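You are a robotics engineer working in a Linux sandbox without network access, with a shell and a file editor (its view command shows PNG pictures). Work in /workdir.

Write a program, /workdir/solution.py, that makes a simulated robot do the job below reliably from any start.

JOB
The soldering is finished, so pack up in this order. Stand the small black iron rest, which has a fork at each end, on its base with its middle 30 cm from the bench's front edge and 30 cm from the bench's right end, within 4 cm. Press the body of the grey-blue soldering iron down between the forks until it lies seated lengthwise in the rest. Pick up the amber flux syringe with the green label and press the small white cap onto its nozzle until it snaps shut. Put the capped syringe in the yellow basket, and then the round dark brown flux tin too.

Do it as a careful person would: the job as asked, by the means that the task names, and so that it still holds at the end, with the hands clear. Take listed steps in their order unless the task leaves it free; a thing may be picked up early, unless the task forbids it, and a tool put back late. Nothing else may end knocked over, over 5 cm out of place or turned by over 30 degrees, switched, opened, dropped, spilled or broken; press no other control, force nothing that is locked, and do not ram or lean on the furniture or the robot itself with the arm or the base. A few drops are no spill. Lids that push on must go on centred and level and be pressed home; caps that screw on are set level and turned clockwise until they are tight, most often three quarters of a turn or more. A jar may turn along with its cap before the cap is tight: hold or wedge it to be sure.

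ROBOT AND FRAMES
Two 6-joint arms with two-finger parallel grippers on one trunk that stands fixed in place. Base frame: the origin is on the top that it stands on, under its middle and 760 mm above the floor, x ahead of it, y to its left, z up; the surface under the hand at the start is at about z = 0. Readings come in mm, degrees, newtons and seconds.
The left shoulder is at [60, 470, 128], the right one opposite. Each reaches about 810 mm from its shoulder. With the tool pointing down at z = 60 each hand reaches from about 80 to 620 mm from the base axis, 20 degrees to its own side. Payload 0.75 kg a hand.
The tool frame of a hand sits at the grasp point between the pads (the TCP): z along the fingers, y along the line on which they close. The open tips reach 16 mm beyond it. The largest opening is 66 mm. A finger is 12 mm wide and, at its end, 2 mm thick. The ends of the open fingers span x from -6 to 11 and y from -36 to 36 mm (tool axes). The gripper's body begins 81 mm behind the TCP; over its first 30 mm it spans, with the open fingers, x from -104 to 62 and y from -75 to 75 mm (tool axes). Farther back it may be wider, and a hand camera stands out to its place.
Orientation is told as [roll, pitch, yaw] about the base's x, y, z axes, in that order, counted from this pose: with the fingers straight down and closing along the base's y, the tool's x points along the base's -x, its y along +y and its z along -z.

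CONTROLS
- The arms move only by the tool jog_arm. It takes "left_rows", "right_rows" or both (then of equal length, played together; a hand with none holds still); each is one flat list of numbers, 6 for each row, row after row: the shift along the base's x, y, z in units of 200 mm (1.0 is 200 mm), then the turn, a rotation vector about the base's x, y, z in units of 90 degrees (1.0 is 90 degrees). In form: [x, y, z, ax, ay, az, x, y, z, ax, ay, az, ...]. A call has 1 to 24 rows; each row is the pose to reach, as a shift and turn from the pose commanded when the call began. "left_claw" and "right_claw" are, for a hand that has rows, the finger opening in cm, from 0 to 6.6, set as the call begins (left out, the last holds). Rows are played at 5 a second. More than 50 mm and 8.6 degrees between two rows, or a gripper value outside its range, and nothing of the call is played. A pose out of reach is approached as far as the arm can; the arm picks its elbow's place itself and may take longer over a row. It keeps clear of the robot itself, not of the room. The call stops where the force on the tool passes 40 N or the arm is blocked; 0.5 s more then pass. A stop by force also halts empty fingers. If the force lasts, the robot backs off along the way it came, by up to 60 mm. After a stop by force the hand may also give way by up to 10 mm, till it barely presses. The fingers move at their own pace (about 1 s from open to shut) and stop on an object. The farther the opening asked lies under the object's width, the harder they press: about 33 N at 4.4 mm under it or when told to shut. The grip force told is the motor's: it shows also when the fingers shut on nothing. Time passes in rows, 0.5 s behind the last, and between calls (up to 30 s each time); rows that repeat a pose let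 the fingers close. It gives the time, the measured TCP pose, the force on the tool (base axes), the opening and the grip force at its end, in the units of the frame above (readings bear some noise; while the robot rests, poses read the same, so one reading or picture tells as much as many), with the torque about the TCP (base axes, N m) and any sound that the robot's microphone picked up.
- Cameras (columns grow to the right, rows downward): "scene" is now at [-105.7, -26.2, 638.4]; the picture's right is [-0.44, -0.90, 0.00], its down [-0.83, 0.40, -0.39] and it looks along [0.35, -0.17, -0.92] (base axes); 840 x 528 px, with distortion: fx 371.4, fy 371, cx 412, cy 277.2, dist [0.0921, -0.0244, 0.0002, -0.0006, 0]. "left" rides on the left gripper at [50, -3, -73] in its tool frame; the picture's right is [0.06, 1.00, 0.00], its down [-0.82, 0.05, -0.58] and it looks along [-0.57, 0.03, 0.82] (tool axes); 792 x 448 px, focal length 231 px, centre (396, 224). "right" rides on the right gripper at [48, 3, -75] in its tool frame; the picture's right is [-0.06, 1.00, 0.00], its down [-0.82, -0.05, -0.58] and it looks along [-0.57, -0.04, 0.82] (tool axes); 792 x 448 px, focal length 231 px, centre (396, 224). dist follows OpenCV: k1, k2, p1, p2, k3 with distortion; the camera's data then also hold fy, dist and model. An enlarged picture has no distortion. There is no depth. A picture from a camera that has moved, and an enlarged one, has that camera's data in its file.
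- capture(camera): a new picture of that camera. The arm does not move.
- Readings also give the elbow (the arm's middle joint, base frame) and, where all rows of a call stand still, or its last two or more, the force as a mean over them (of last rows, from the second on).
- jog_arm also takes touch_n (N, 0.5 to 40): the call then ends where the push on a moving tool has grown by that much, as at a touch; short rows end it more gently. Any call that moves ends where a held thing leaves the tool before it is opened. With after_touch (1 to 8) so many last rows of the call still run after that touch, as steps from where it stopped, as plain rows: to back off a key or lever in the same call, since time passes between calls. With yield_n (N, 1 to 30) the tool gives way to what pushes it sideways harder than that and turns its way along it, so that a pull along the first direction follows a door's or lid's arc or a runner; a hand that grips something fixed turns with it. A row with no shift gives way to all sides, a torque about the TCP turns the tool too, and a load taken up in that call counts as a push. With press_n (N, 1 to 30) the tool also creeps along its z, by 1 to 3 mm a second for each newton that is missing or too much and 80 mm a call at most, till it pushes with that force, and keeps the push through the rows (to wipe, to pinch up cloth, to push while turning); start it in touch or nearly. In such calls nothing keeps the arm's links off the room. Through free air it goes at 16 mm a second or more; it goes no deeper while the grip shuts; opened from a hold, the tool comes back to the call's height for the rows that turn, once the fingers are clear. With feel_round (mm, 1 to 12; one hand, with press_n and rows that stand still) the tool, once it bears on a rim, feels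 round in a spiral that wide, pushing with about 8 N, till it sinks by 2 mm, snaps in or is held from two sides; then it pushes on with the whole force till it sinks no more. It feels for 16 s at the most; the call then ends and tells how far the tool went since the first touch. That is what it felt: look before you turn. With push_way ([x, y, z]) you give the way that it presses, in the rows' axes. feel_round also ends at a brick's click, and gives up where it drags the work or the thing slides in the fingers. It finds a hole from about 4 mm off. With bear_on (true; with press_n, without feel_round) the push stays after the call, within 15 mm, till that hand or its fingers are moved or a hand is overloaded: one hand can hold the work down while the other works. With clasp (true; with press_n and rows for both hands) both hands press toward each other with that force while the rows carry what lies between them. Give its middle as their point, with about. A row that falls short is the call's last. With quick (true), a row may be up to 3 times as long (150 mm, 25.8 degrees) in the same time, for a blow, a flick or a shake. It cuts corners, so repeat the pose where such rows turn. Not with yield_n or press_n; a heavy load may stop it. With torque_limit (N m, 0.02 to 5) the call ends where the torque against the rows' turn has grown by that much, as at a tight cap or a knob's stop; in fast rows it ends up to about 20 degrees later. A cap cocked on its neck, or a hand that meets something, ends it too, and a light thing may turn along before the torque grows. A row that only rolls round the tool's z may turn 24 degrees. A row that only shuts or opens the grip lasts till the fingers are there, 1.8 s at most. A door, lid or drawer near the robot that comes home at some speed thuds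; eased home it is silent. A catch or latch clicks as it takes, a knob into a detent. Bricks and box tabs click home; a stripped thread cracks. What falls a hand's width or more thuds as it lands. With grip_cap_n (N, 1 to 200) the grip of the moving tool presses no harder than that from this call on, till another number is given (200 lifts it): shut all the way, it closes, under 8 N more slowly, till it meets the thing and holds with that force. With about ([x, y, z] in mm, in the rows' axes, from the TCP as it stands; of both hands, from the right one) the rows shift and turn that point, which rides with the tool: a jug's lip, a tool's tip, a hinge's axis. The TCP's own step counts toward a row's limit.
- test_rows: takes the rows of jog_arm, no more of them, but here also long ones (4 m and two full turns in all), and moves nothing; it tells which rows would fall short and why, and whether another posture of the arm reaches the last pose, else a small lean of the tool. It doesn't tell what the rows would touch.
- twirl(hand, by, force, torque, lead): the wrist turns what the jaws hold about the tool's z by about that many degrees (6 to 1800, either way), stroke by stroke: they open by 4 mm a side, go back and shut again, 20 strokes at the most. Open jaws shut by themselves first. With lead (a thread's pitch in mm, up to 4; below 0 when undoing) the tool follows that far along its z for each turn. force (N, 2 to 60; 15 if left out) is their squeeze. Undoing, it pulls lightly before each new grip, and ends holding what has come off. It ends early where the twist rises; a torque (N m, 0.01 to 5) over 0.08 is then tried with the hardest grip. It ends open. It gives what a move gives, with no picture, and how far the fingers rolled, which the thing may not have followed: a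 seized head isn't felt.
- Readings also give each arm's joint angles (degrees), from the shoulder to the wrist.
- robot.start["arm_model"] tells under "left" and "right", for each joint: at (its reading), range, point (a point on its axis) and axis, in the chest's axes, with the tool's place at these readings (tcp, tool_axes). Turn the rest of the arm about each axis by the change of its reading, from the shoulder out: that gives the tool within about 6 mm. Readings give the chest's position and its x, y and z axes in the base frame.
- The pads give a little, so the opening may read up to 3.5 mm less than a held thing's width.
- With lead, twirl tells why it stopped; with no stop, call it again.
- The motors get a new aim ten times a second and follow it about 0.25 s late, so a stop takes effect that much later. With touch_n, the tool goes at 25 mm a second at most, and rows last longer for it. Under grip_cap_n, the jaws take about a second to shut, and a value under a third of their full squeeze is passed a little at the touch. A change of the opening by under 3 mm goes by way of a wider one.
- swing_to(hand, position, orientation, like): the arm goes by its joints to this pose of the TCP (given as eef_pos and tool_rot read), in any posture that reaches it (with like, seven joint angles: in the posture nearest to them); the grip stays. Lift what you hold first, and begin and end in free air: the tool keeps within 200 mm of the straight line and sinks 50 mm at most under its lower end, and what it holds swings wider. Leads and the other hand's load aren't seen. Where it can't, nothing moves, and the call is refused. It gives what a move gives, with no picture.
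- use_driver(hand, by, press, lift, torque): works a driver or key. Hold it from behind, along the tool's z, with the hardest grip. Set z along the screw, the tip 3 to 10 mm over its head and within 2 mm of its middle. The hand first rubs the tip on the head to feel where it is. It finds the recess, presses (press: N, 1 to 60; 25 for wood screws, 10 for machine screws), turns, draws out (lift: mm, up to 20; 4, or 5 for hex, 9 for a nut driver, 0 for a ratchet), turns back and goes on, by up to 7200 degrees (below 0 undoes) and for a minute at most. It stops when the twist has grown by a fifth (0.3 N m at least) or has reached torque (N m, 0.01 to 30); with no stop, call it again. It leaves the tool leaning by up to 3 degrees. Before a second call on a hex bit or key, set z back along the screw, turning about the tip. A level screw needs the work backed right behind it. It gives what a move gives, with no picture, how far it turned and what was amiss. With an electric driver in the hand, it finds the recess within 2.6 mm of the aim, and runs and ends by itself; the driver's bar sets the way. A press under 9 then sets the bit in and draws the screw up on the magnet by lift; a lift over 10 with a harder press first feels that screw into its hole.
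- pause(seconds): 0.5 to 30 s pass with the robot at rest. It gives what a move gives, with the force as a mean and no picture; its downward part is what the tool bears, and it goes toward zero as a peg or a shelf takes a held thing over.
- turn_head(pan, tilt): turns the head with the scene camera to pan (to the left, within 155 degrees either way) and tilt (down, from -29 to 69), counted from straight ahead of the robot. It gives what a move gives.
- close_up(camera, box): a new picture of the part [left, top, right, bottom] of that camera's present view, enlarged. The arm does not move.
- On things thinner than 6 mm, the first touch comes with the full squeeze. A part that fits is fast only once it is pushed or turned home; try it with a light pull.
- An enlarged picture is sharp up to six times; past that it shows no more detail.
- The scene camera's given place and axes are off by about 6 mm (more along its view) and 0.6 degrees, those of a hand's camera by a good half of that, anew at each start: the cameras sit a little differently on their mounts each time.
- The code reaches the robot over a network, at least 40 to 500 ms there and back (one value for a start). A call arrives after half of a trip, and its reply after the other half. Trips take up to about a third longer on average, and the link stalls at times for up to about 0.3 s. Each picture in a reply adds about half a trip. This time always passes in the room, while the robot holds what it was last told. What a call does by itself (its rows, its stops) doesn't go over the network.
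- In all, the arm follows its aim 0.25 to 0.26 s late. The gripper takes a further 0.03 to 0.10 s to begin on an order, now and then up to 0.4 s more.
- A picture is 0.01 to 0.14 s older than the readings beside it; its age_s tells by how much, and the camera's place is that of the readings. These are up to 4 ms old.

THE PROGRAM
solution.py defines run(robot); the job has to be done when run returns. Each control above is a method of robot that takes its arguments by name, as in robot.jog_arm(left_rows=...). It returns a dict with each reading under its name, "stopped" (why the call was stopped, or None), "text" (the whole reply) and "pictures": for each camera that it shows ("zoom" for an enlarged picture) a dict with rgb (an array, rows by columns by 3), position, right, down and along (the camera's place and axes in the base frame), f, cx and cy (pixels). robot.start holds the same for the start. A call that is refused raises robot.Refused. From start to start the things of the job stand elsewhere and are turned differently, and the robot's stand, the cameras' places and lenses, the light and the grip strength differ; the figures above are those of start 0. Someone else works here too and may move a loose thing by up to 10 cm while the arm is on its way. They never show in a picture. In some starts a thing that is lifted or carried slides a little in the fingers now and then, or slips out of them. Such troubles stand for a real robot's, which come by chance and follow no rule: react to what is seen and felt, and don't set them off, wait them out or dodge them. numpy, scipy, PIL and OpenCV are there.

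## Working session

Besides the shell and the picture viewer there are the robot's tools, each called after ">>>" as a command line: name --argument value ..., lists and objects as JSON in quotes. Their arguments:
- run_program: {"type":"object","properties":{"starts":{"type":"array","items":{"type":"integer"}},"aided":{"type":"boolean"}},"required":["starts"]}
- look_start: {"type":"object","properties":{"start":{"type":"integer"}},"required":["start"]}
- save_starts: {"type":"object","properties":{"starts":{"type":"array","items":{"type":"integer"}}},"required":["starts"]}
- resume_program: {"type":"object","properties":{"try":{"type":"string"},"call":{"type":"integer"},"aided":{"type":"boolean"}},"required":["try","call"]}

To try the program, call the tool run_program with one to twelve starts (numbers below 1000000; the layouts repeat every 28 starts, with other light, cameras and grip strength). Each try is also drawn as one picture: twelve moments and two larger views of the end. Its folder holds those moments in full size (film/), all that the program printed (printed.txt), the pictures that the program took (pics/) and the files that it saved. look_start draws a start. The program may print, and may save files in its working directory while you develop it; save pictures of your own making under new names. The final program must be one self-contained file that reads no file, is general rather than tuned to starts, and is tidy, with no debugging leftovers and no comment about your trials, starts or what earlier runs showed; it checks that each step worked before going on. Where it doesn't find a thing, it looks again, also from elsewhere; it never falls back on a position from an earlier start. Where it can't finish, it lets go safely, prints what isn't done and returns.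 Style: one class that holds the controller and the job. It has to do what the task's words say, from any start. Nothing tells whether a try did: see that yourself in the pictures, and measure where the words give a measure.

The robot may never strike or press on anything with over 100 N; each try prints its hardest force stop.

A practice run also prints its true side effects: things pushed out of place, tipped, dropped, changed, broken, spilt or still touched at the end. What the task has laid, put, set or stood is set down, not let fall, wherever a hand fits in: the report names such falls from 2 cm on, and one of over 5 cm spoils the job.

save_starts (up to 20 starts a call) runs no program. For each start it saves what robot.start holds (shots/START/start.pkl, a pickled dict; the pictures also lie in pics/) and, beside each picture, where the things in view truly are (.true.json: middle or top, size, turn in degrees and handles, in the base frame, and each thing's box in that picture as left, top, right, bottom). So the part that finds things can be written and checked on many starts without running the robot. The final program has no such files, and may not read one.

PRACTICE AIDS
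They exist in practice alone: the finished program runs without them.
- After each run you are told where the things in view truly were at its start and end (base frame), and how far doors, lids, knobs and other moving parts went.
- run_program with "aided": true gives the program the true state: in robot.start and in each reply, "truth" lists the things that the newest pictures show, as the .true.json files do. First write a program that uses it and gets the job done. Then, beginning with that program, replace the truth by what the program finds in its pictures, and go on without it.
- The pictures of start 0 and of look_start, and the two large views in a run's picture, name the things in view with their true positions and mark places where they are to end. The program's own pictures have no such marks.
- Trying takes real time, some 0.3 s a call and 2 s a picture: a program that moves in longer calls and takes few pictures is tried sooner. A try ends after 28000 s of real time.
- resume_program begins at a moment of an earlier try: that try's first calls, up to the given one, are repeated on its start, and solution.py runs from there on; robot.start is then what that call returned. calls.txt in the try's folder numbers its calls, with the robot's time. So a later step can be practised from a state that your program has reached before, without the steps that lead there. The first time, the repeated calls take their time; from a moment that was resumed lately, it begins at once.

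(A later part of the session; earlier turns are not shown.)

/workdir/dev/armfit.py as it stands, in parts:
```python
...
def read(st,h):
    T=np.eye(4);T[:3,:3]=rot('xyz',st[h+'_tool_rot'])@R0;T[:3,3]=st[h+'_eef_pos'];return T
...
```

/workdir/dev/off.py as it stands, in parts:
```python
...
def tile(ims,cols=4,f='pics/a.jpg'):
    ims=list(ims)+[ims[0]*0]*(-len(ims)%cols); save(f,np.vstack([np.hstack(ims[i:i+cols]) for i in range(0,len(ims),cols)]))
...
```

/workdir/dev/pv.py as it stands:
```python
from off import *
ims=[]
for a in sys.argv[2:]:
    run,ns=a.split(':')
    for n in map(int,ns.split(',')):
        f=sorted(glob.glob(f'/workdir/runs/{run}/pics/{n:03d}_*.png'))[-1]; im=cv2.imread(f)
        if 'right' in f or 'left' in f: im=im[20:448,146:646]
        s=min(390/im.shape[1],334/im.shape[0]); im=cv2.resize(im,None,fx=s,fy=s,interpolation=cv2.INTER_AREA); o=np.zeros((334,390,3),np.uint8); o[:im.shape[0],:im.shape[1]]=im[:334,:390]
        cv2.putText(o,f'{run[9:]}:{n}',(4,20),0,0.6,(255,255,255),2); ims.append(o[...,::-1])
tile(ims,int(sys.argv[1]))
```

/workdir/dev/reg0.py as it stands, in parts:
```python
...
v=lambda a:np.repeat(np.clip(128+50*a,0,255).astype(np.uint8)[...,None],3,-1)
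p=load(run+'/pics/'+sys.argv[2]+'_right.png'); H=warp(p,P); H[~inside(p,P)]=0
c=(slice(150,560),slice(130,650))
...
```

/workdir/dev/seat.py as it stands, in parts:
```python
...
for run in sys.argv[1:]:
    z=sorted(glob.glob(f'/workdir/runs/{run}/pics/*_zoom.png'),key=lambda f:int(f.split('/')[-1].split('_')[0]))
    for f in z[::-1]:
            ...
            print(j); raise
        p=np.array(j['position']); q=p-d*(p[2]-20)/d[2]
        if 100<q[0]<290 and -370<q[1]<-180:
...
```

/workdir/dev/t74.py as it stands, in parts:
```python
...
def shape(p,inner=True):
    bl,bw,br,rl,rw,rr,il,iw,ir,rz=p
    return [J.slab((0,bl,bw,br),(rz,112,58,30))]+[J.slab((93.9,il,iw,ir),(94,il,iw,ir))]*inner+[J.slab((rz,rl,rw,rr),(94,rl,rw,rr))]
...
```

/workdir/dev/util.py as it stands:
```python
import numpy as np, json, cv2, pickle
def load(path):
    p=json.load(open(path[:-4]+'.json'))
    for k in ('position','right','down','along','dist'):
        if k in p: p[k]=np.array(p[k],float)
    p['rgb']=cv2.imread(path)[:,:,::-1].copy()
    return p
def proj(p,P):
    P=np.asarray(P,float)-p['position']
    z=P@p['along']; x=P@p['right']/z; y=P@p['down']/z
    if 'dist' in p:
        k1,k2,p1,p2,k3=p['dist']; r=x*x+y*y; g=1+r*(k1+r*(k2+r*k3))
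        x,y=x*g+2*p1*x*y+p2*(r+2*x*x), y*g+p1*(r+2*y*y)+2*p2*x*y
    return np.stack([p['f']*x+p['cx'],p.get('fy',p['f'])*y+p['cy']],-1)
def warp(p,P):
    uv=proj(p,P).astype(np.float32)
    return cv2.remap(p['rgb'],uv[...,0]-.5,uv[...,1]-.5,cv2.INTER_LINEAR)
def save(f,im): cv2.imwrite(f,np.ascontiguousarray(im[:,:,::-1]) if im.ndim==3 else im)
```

View /workdir/pics/a.jpg

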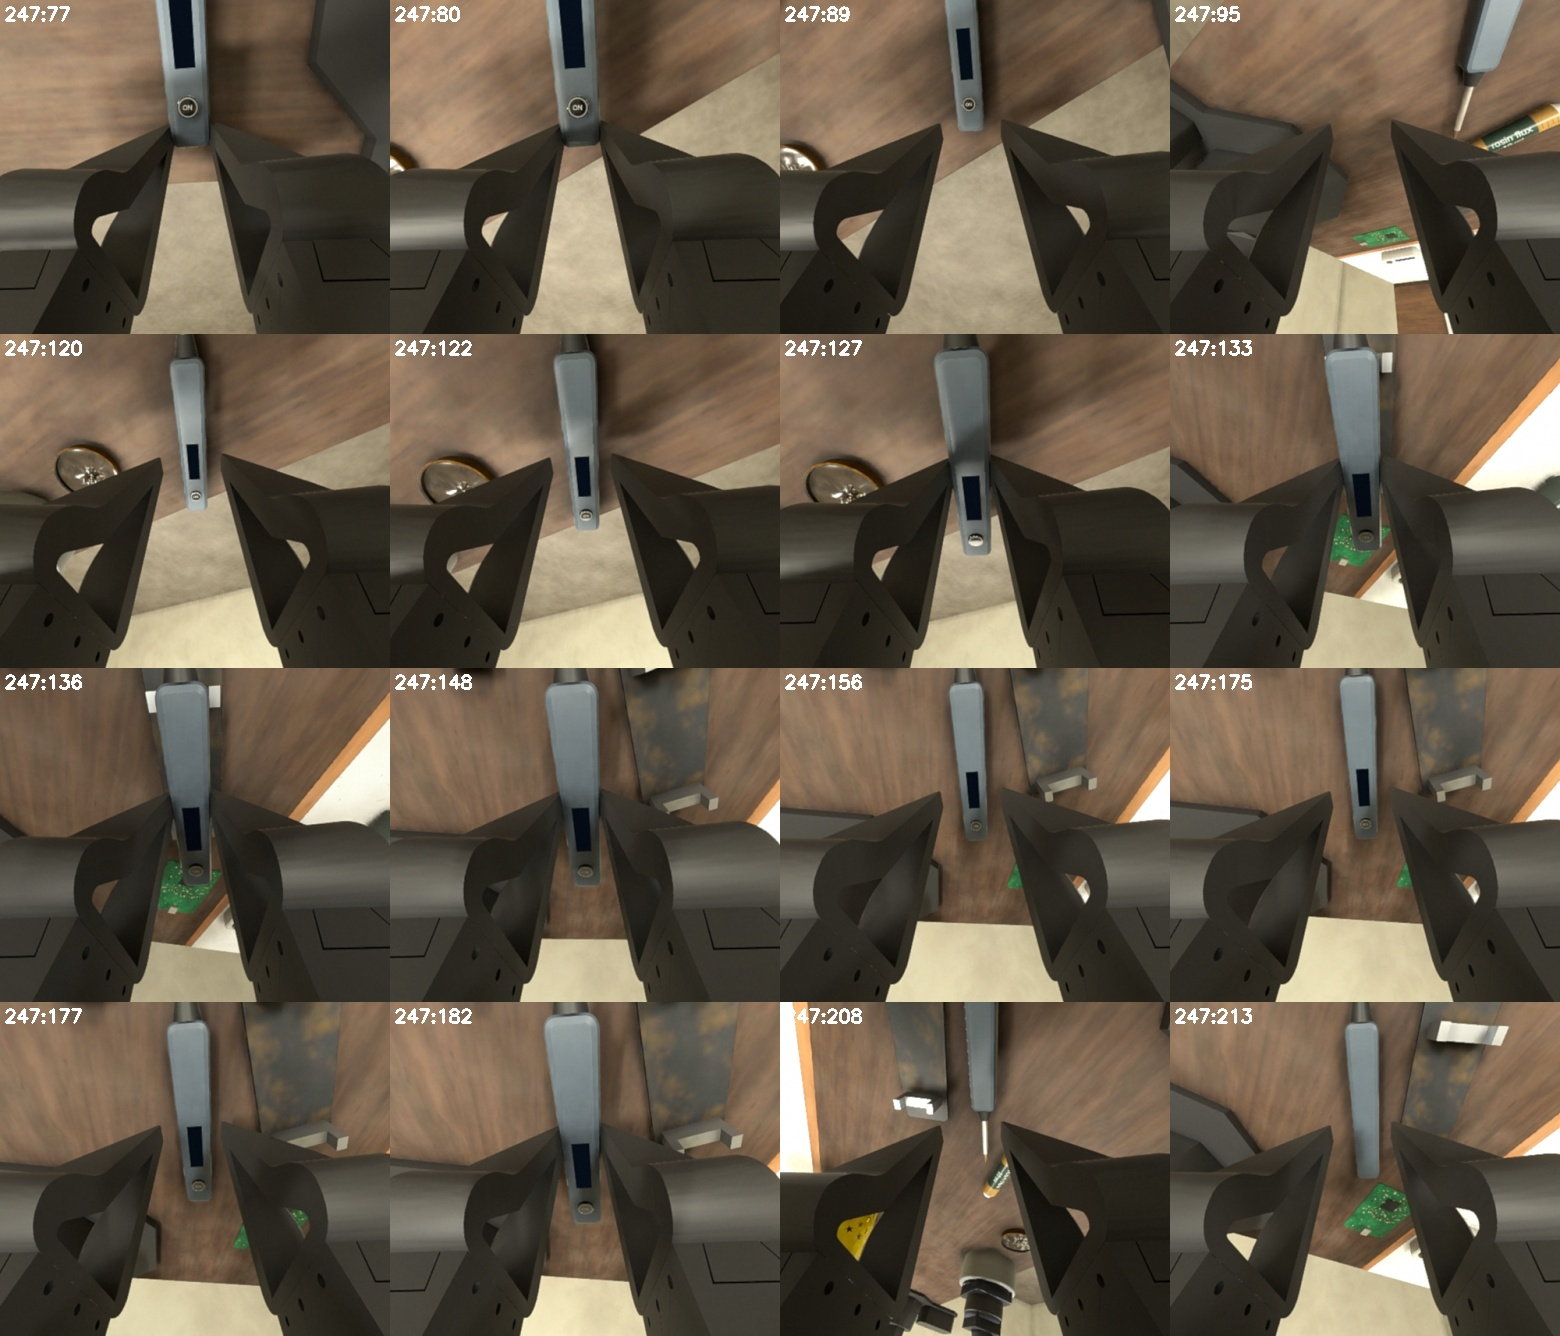

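```bash
cd /workdir && cat dev/logger.py | head -70; cat dev/off.py | head -60; grep -l "not gone between" runs/0[234]*/printed.txt runs/0[234]*/dev.txt 2>/dev/null | tr '\n' ' '
```

```text
import pickle, time, traceback
np.set_printoptions(suppress=True, precision=1, linewidth=200)
TRUE = {'rest': 'soldering iron rest', 'iron': 'cordless soldering iron', 'syringe': 'flux syringe', 'tin': 'burnt flux tin', 'basket': 'yellow basket', 'cap': 'syringe cap'}


def show(p):
    return f"{p[:3, 3]} rpy{Rotation.from_matrix(p[:3, :3]).as_euler('xyz', degrees=True)}"


class Dev(PackUp):
    verbose = True

    def __init__(self, robot):
        self.log, self.truth, self.n = [], {}, 0
        super().__init__(robot)
        self.note(robot.start, 'start', {})

    def note(self, r, name, kw):
        for t in r.get('truth') or []:
            self.truth[t['name']] = t
        self.log.append(dict(name=name, kw=kw, state={k: v for k, v in self.state.items() if k not in ('pictures', 'truth', 'arm_model')}, truth=r.get('truth'),
                             pics={c: {k: v for k, v in p.items() if k != 'rgb'} for c, p in (r.get('pictures') or {}).items()},
                             mind=pickle.loads(pickle.dumps({k: getattr(self, k) for k in ('mount', 'arm_error', 'arm_covariance', 'loads', 'places', 'lead', 'capped', 'stowed', 'gripped', 'dropped', 'cap_sound', 'yellow', 'rolls', 'cap_fell')}))))

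    def say(self, *a):
        print(f'[{self.n} t{self.state["time"]:.0f}]', *a, file=open('dev.txt', 'a'))

    def call(self, control, **kw):
        r = super().call(control, **kw)
        self.n += 1
        self.note(r, control, kw)
        extra = [l for l in r['text'].split('\n') if l and not l.startswith(('time', 'left_', 'right_', 'chest', 'head', 'left joints', 'right joints', 'stops so far'))]
        if control not in ('capture', 'close_up', 'test_rows') and (extra or r['stopped']):
            self.say(control, 'TEXT', extra, r['stopped'])
        return r

    def slide(self, hand, end, *a, **k):
        start = self.pose(hand)
        r = super().slide(hand, end, *a, **k)
        if self.verbose:
            self.say('  slide', hand, self.step_to(start, end)[:3], 'left', self.step_to(self.pose(hand), end), 'F', self.state[hand + '_wrist_force'], k or '')
        return r

    def travel(self, hand, pose, *a, **k):
        super().travel(hand, pose, *a, **k)
        self.say('travel', hand, show(pose), 'q', self.solve(hand, pose).round(), 'left', self.step_to(self.pose(hand), pose))

    def set_claw(self, hand, opening, **k):
        super().set_claw(hand, opening, **k)
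        self.say('claw', hand, round(opening), '->', self.opening(hand), self.state[hand + '_grasp_force'], 'at', self.pose(hand)[:3, 3])

    def register(self, view):
        before = self.pose(view['camera'])
        super().register(view); r = view['placed']
        if not r or norm(self.step_to(before, self.pose(view['camera']))[:3]) > 3:
            self.say('  register', view['camera'], r, self.step_to(before, self.pose(view['camera'])))
        return r

    fits = ()

    def fit(self, parts, pose, views, spread, screens):
        r = super().fit(parts, pose, views, spread, screens)
        self.fits += (round(r[1], 2),)
        for name in ('cap', 'syringe'):
            if len(views) == 2 and parts is self.shapes[name] and 'cap' in self.loads['right'] and 'syringe' in self.loads['left']:
                self.tell(name, 'over nozzle', pose, r[0])
        return r

import sys,glob,time,pickle,types; sys.path.insert(0,'/workdir/dev')
from util import load,save
from sol import *
np.set_printoptions(suppress=True,linewidth=200,precision=2)
def records(run):
    log=[l for l in pickle.load(open(run+'/log.pkl','rb'))]
    out=[]; F={c:iter(sorted(glob.glob(f'{run}/pics/*_{c}.png'),key=lambda f:int(f.split('/')[-1].split('_')[0]))) for c in ('scene','left','right','zoom')}
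    for i,l in enumerate(log):
        if i==0 and not glob.glob(run+'/pics/000_*'): continue
        for c in l['pics']:
            out.append(dict(l,i=i,file=next(F[c],None),cam=c if c!='zoom' else l['kw']['camera'],zoom=c=='zoom'))
    return out
def view(J,r):
    J.state.update(r['state']); return J.make_view(r['cam'],load(r['file']))
def boot(run,n=5):
    R=records(run)
    J=PackUp(types.SimpleNamespace(start=R[0]['state']))
    S=[r for r in R if r['cam']=='scene' and not r['zoom']]
    S=S[1:6] if len(S)>5 else ([S[0]]*2+S[1:])[-5:]
    it=iter(S); J.look_round=lambda *a: view(J,next(it))
    J.calibrate_head(); del J.look_round
    return J,R
def draw(J,v,items,pad=25,size=None):
    im=v['rgb'].astype(np.uint8).copy()
    P=[J.project(v,J.outline(p,T,v,v.get('screens',[]))[0]) for p,T in items]; A=np.vstack(P+[J.project(v,items[0][1][:3,3])[None]])
    lo=np.clip(A.min(0)-pad,0,np.array(im.shape[1::-1])-20).astype(int); hi=np.maximum(A.max(0)+pad,lo+20).astype(int)
    im=im[lo[1]:hi[1],lo[0]:hi[0]]; size=size or 380; s=size/max(im.shape[:2]); im=cv2.resize(im,None,fx=s,fy=s,interpolation=cv2.INTER_CUBIC)
    for p,c in zip(P,[(0,255,0),(255,0,255),(0,255,255),(255,0,0)]):
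        for u,w in (p-lo+.5)*s-.5: cv2.circle(im,(int(round(u)),int(round(w))),1,c,-1)
    o=np.zeros((size,size,3),np.uint8); o[:im.shape[0],:im.shape[1]]=im[:size,:size]; return o
def tile(ims,cols=4,f='pics/a.jpg'):
    ims=list(ims)+[ims[0]*0]*(-len(ims)%cols); save(f,np.vstack([np.hstack(ims[i:i+cols]) for i in range(0,len(ims),cols)]))
def at(run,n):
    """controller as it was right after call n of a Dev run (mind as of the next call), and that call's view"""
    run=run if run.startswith('/') else glob.glob(f'/workdir/runs/{run}')[0]
    log=pickle.load(open(run+'/log.pkl','rb')); J=PackUp(types.SimpleNamespace(start=log[n]['state']))
    J.__dict__.update(pickle.load(open(run+'/maps.pkl','rb'))); J.__dict__.update(log[min(n+1,len(log)-1)]['mind']); J.before=log[n]['mind']; J.log=log
    r=[r for r in records(run) if r['i']==n]
    return J,(J.make_view(r[0]['cam'],load(r[0]['file'])) if r else None)
def show(p): return f"{p[:3, 3].round(1)} rpy{Rotation.from_matrix(p[:3, :3]).as_euler('xyz', degrees=True).round(1)}"
def ready(run,n):
    J,v=at(run,n)
    for k,r in J.rolls.items(): J.shapes[k]=J.moved(J.frame(turn=(r,0,0)),J.shapes[k])
    if J.capped: J.shapes['syringe']+=J.moved(J.frame(CAP_SEAT,(0,90,0)),J.shapes['cap'])
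    if v and v['camera']!='scene': J.corrected(v)
    return J,v
runs/034_start115/printed.txt runs/036_start151/printed.txt runs/043_start180/printed.txt runs/049_start227/printed.txt runs/034_start115/dev.txt runs/036_start151/dev.txt runs/043_start180/dev.txt 
```

```bash
cd /workdir && sed -n 70,200p dev/logger.py | grep -n -A14 "def restore"; cat dev/full.py dev/e26.py; cat > dev/seat2.py <<'E'
from off import *
import json
ims=[]
for run in sorted(sum([glob.glob(f'/workdir/runs/{n}_*') for n in sys.argv[1:]],[])):
    t=open(run+'/printed.txt').read()
    if not ('right' in t or 'iron' in t): continue
    z=sorted(glob.glob(f'{run}/pics/*_zoom.png'),key=lambda f:int(f.split('/')[-1].split('_')[0]))
    for f in z[::-1]:
        j=json.load(open(f[:-4]+'.json'))
        im=cv2.imread(f); h,w=im.shape[:2]
        d=np.array(j['along'])+np.array(j['right'])*(w/2-j['cx'])/j['f']+np.array(j['down'])*(h/2-j['cy'])/j['f']
        p=np.array(j['position']); q=p-d*(p[2]-20)/d[2]
        blue=((im[...,0].astype(int)-im[...,2])>0)[h//3:-h//3,w//3:-w//3].mean()
        if 100<q[0]<290 and -370<q[1]<-180 and blue>0.1:
            o=cv2.resize(im,(170,170),interpolation=cv2.INTER_AREA)
            cv2.putText(o,run.split('start')[1],(4,14),0,0.5,(255,255,255),1); ims.append(o[...,::-1]); break
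tile(ims,8)
E
python dev/seat2.py 029 032 034 038 042 043 046 047 048; for r in 034_start115 036_start151 043_start180; do grep -B7 -m1 "not gone between" runs/$r/dev.txt | cut -c1-170 | grep -v -E "File|raise|\^\^"; done
```

```text
63:    def restore(self, run, n):
64-        log = pickle.load(open(f'/workdir/runs/{run}/log.pkl', 'rb'))
65-        self.__dict__.update(pickle.load(open(f'/workdir/runs/{run}/maps.pkl', 'rb')))
66-        self.__dict__.update(log[min(n + 1, len(log) - 1)]['mind'])
67-        for name, roll in self.rolls.items():
68-            self.shapes[name] = self.moved(self.frame(turn=(roll, 0, 0)), self.shapes[name])
69-        if self.capped:
70-            self.shapes['syringe'] += self.moved(self.frame(CAP_SEAT, (0, 90, 0)), self.shapes['cap'])
71-        self.state = {**log[n]['state'], **self.robot.start}
72-        self.surveyed = True
73-
74-    def dump(self):
75-        pickle.dump(self.log, open('log.pkl', 'wb'))
76-        pickle.dump({k: getattr(self, k) for k in ('grain', 'wood', 'corner', 'bare', 'pile')}, open('maps.pkl', 'wb'))
77-


def main(J):
    J.run()


def main(J):
    t = J.state['time']
    if t > 500:
        J.restore('043_start177', 239)
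        J.dropped.add('tin')
        J.run()
        return
    J.restore('043_start177', 160)
    set_claw, once = J.set_claw, [1]

    def claw(hand, opening):
        set_claw(hand, opening)
        if hand == 'left' and opening == 0 and 'tin' in J.loads['right'] and once:
            once.pop()
            load = J.loads['right'].pop('tin')
            set_claw('right', 62)
            J.slide('right', J.backed(J.pose('right')))
            set_claw('right', 0)
            J.loads['right']['tin'] = load
            J.require(False, 'emulated loss at the hand-over')

    J.set_claw = claw
    J.run()
[79 t153]   slide right [-1.  -0.4  0.5] left [-1.4 -0.2  0.4  0.5  0.2  0. ] F [7.2, 7.6, -3.6] 
[80 t155]   slide right [-1.4 -0.2  0.4] left [-0.2  1.3  0.1  0.1  0.3  0. ] F [8.1, 11.0, -3.8] 
[81 t155]   fit load iron q (18, 0.82, 0.82, 0.82) at [ 221. -208.   40.] moved [-0.5  0.4  0.5 -0.7  0.2 -0.1]
[81 t155]   fit place rest q (0.78,) at [ 240. -219.   -0.] moved [-0.3  0.1  4.6  0.   0.1  1. ]
[82 t159]   slide right [ 0.3  0.9 -0.8] left [ 1.4  1.3 -0.1  0.1 -0.3  0. ] F [5.2, 8.5, -4.1] 
[83 t161]   slide right [ 1.4  1.3 -0.1] left [-0.2 -0.6 -0.3 -0.2  0.4 -0.4] F [-4.1, -7.8, 0.3] 
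[84 t164]   slide right [ -0.2  -0.6 -14.3] left [-1.2 -2.6 -4.9 -0.8  0.5 -0.2] F [-3.3, -1.7, 15.1] 
[84 t164] TROUBLE the iron has not gone between the forks
[80 t135]   slide right [ 0.3  0.4 -5.5] left [ 0.5  0.5  1.3 -0.1 -0.2 -0.2] F [0.9, 0.8, 5.6] 
[81 t137]   slide right [0.5 0.5 1.3] left [0.6 1.7 0.5 0.5 0.  0.5] F [-0.5, -6.3, -6.7] 
[82 t138]   slide right [0.6 1.7 0.5] left [0.6 0.  0.1 0.1 0.  0.1] F [-0.8, -0.8, -4.3] 
[83 t140] DROP iron 26 [ 134.1 -201.1   34.9] rpy[  0.1  -0.3 -77.6]
[84 t141] claw right 25 -> 25.0 0.1 at [ 136.2 -212.2   30.8]
[85 t143] claw right 0 -> 19.2 33.2 at [ 136.1 -212.3   30.6]
[86 t145]   slide right [  0.6   0.  -13.9] left [-1.  -2.4 -9.9 -1.3  0.5 -0.3] F [-3.4, -6.4, 33.9] 
[86 t145] TROUBLE the iron has not gone between the forks
[70 t128]   fit place rest q (0.8,) at [ 237. -224.   -3.] moved [ 0.2 -0.1 -3.1  0.1 -0.3  0.3]
[71 t132]   slide right [  1.6   0.6 -15.7] left [ 0.6  1.7  0.4  0.3 -0.2 -0.2] F [1.1, 0.2, 6.0] 
[72 t134]   slide right [0.6 1.7 0.4] left [-0.4 -0.6 -0.3  0.1 -0.  -0.2] F [-6.5, -7.4, -1.0] 
[73 t134]   fit load iron q (18, 0.83, 0.84, 0.82) at [ 249. -240.   42.] moved [ 0.1 -0.1  0.3  0.3  0.4 -0.1]
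[73 t134]   fit place rest q (0.77,) at [ 237. -224.   -7.] moved [-0.1  0.3 -3.4 -0.   0.  -1.5]
[74 t139]   slide right [-0.6 -0.4 -8.9] left [-0.5  0.2  0.1 -0.1 -0.   0.2] F [1.8, 1.0, 4.9] 
[75 t141]   slide right [ -0.5   0.2 -13.9] left [-1.  -1.1 -5.4 -0.5  0.3 -0. ] F [1.7, -0.6, 21.5] 
[75 t141] TROUBLE the iron has not gone between the forks
```

View /workdir/pics/a.jpg

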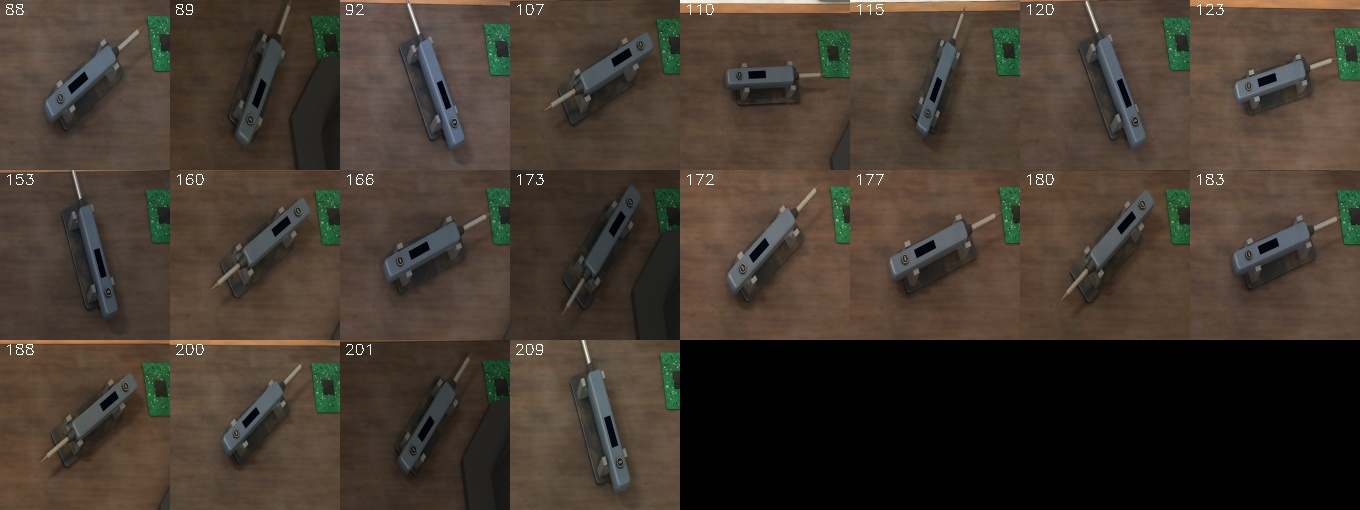

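```bash
cd /workdir; cmp solution.py runs/050_start247/solution.py && cmp solution.py runs/049_start224/solution.py && echo same; for c in left right; do ls runs/050_start246/pics | grep "$c.png" | sed "s/_$c.png//" | tr '\n' ' '; echo; done; ls runs/050_start244/pics | grep right.png | sed 's/_right.png//' | tr '\n' ' '; cat > dev/caps.py <<'E'
from off import *
ims=[]
for run in sys.argv[1:]:
    f=sorted(glob.glob(f'/workdir/runs/{run}/pics/*_left.png'))[-1]
    o=cv2.resize(cv2.imread(f)[70:220,320:470],(300,300),interpolation=cv2.INTER_CUBIC)
    cv2.putText(o,run[9:],(4,20),0,0.7,(255,255,255),2); ims.append(o[...,::-1])
tile(ims,4)
E
python dev/caps.py 049_start232 049_start235 050_start239 050_start240 050_start242 050_start245 050_start246 049_start230
```

```text
same
000 029 034 124 126 189 191 197 205 220 235 252 279 330 340 356 
000 038 044 047 053 056 065 071 074 079 084 090 099 100 105 107 112 142 150 168 173 175 181 215 218 259 261 267 278 310 313 315 319 329 
000 038 042 045 050 053 062 066 069 074 077 086 091 094 098 124 128 130 135 139 145 155 156 160 162 167 202 205 245 247 252 261 
```

View /workdir/pics/a.jpg

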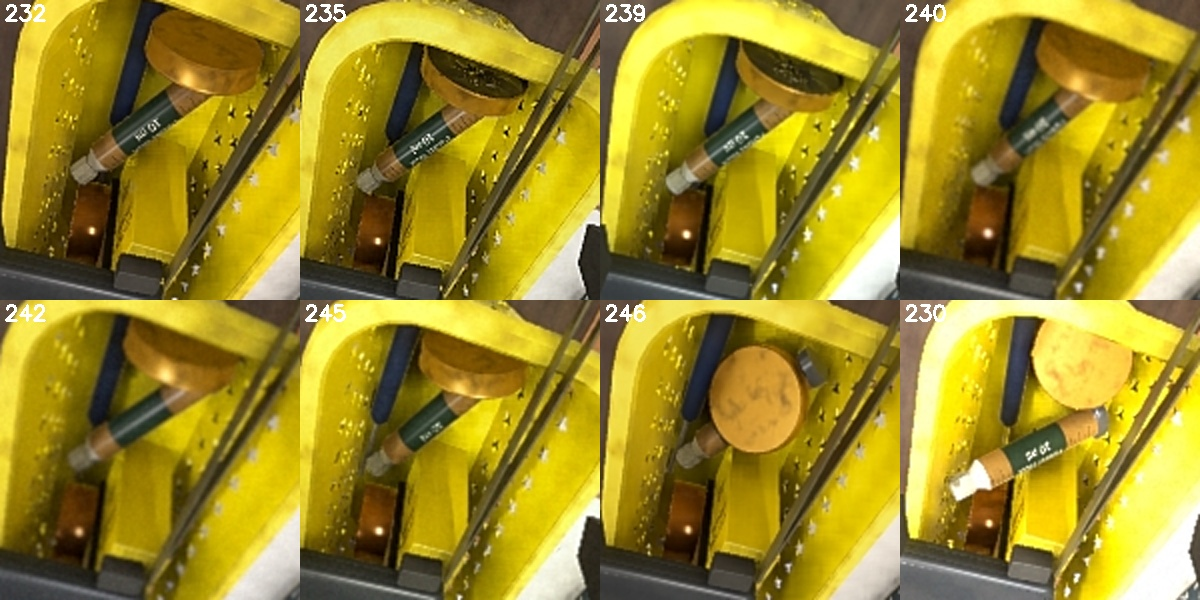

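```bash
cd /workdir && sed -i 's/390/300/g; s/334/257/g' dev/pv.py && python dev/pv.py 5 050_start246:124,126,189,197,205,220,235,279,310,330,340,356 050_start244:94,98,124
```

```text
(no output)
```

View /workdir/pics/a.jpg

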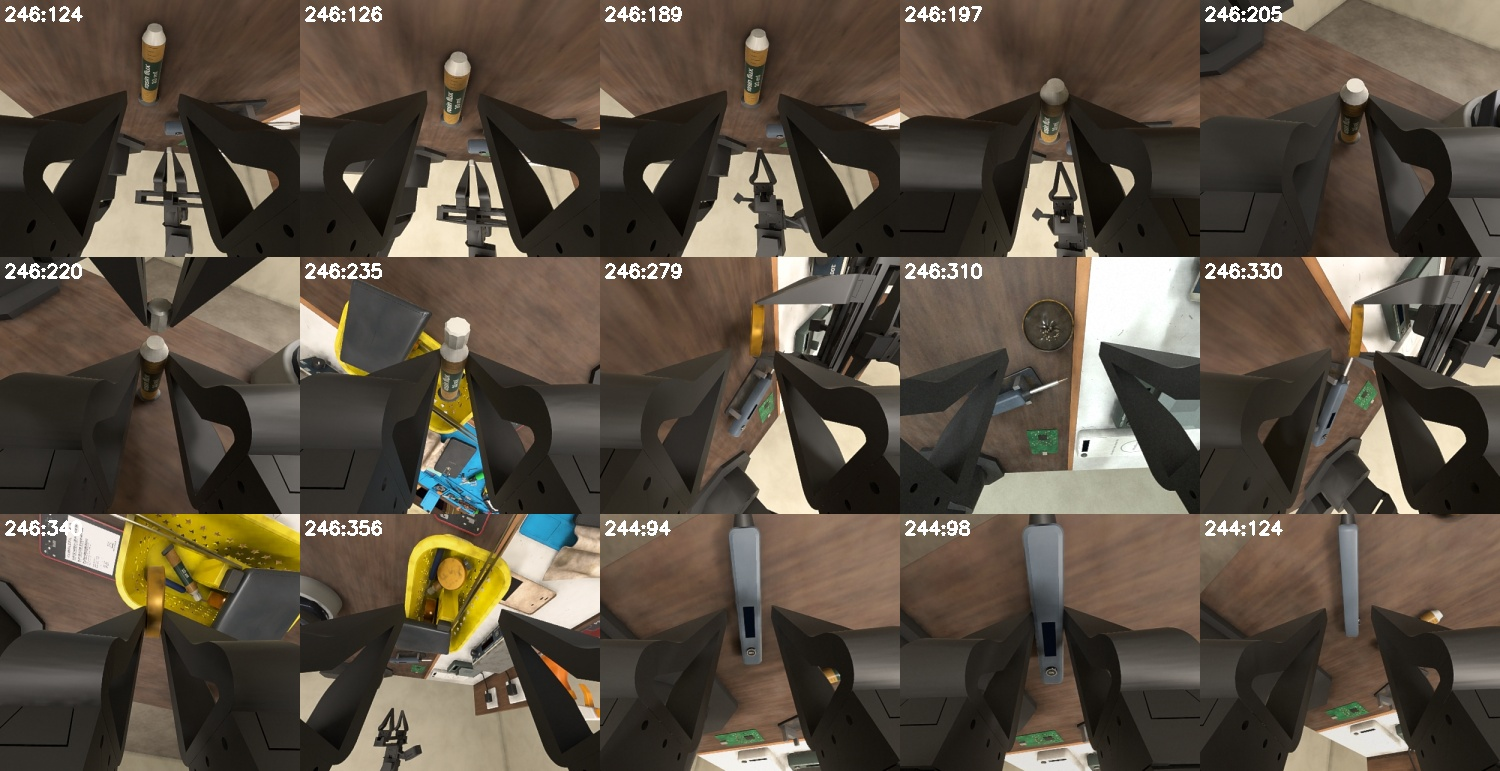

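```bash
cd /workdir && sed -n 300,325p runs/050_start246/calls.txt | awk '{printf "%s:%s:%s ", $1, $2, $4}'; echo; ls runs/050_start246/pics | grep png | awk -F_ '$1>=336 && $1<=356' | tr '\n' ' '; echo; cat runs/050_start246/pics/340_left.json | tr -d ' \n'; echo; echo "a try without slip:"; ls runs/050_start245/pics | grep png | tail -22 | head -10 | tr '\n' ' '; echo; sed -n 188,212p runs/050_start245/calls.txt | awk '{printf "%s:%s:%s ", $1, $2, $4}'; echo; grep -n -A16 "def slide" solution.py; grep -n -A12 "def settle" solution.py
```

```text
300:670.2:jog_arm 301:689.8:jog_arm 302:694.3:jog_arm 303:694.4:capture 304:695.6:capture 305:695.9:close_up 306:700.5:jog_arm 307:702.6:jog_arm 308:705.5:jog_arm 309:707.7:jog_arm 310:710.2:jog_arm 311:711.6:jog_arm 312:715.7:jog_arm 313:717.6:jog_arm 314:723.1:jog_arm 315:724.3:jog_arm 316:724.5:capture 317:724.7:close_up 318:728.2:jog_arm 319:728.4:capture 320:732.7:jog_arm 321:734.6:jog_arm 322:736.4:jog_arm 323:736.6:capture 324:738.0:close_up 325:738.6:capture 
340_left.png 341_scene.png 342_zoom.png 353_scene.png 354_zoom.png 356_left.png 
{"position":[258.7,205.7,265.8],"right":[0.3795,-0.9249,0.0233],"down":[-0.838,-0.3329,0.4325],"along":[-0.3922,-0.1836,-0.9014],"f":231.2,"cx":396.0,"cy":224.0,"age_s":0.021}
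a try without slip:
201_right.png 202_scene.png 212_right.png 213_left.png 225_left.png 226_scene.png 227_zoom.png 239_scene.png 240_zoom.png 242_left.png 
188:398.2:jog_arm 189:403.4:jog_arm 190:405.1:jog_arm 191:422.9:jog_arm 192:427.1:jog_arm 193:427.1:capture 194:428.0:capture 195:428.1:close_up 196:431.6:jog_arm 197:433.6:jog_arm 198:436.3:jog_arm 199:438.5:jog_arm 200:440.6:jog_arm 201:442.0:jog_arm 202:445.9:jog_arm 203:447.7:jog_arm 204:453.1:jog_arm 205:454.6:jog_arm 206:454.7:capture 207:454.8:close_up 208:458.0:jog_arm 209:458.1:capture 210:462.2:jog_arm 211:464.0:jog_arm 212:465.8:jog_arm 
1028:    def slide(self, hand, end, stride=10):
1029-        """Move straight to a pose."""
1030-        start = self.pose(hand)
1031-        step = self.step_to(start, end)
1032-        count = max(norm(step[:3]) / stride, norm(step[3:]) / 4)
1033-        self.follow(hand, [self.stepped(start, share * step) for share in self.eased(count)])
1034-
1035-    def settle(self, hand, pose, tolerance=1.0):
1036-        """Move straight to a pose, and make up for what the soft joints leave undone unless the hand is resisted."""
1037-        for _ in range(4):
1038-            error = self.step_to(self.pose(hand), pose)
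1039-            if norm(error[:3] / tolerance) < 1 and norm(error[3:]) < 2:
1040-                return
1041-            self.slide(hand, pose)
1042-            arrived = norm(self.step_to(self.pose(hand), pose)[:3]) < 13
1043-            if not arrived:
1044-                self.barred.append(pose)
1035:    def settle(self, hand, pose, tolerance=1.0):
1036-        """Move straight to a pose, and make up for what the soft joints leave undone unless the hand is resisted."""
1037-        for _ in range(4):
1038-            error = self.step_to(self.pose(hand), pose)
1039-            if norm(error[:3] / tolerance) < 1 and norm(error[3:]) < 2:
1040-                return
1041-            self.slide(hand, pose)
1042-            arrived = norm(self.step_to(self.pose(hand), pose)[:3]) < 13
1043-            if not arrived:
1044-                self.barred.append(pose)
1045-            self.require(arrived, f'the {hand} hand is held up')
1046-            if norm(self.state[f'{hand}_wrist_force']) > 20:
1047-                self.ease_off(hand)
```

```bash
cd /workdir && cmp solution.py runs/050_start246/solution.py && echo "final file is the tried one" && grep -c "^class " solution.py && grep -n "print(" solution.py && tail -3 solution.py
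```

```text
final file is the tried one
1
1687:            print(f'Trouble while letting go: {trouble}')
1708:                print(f'Looking again, because {trouble}')
1711:        print('Not done:', ', '.join(words for words, _, done in steps if not done()) or 'the last check')

def run(robot):
    PackUp(robot).run()
```

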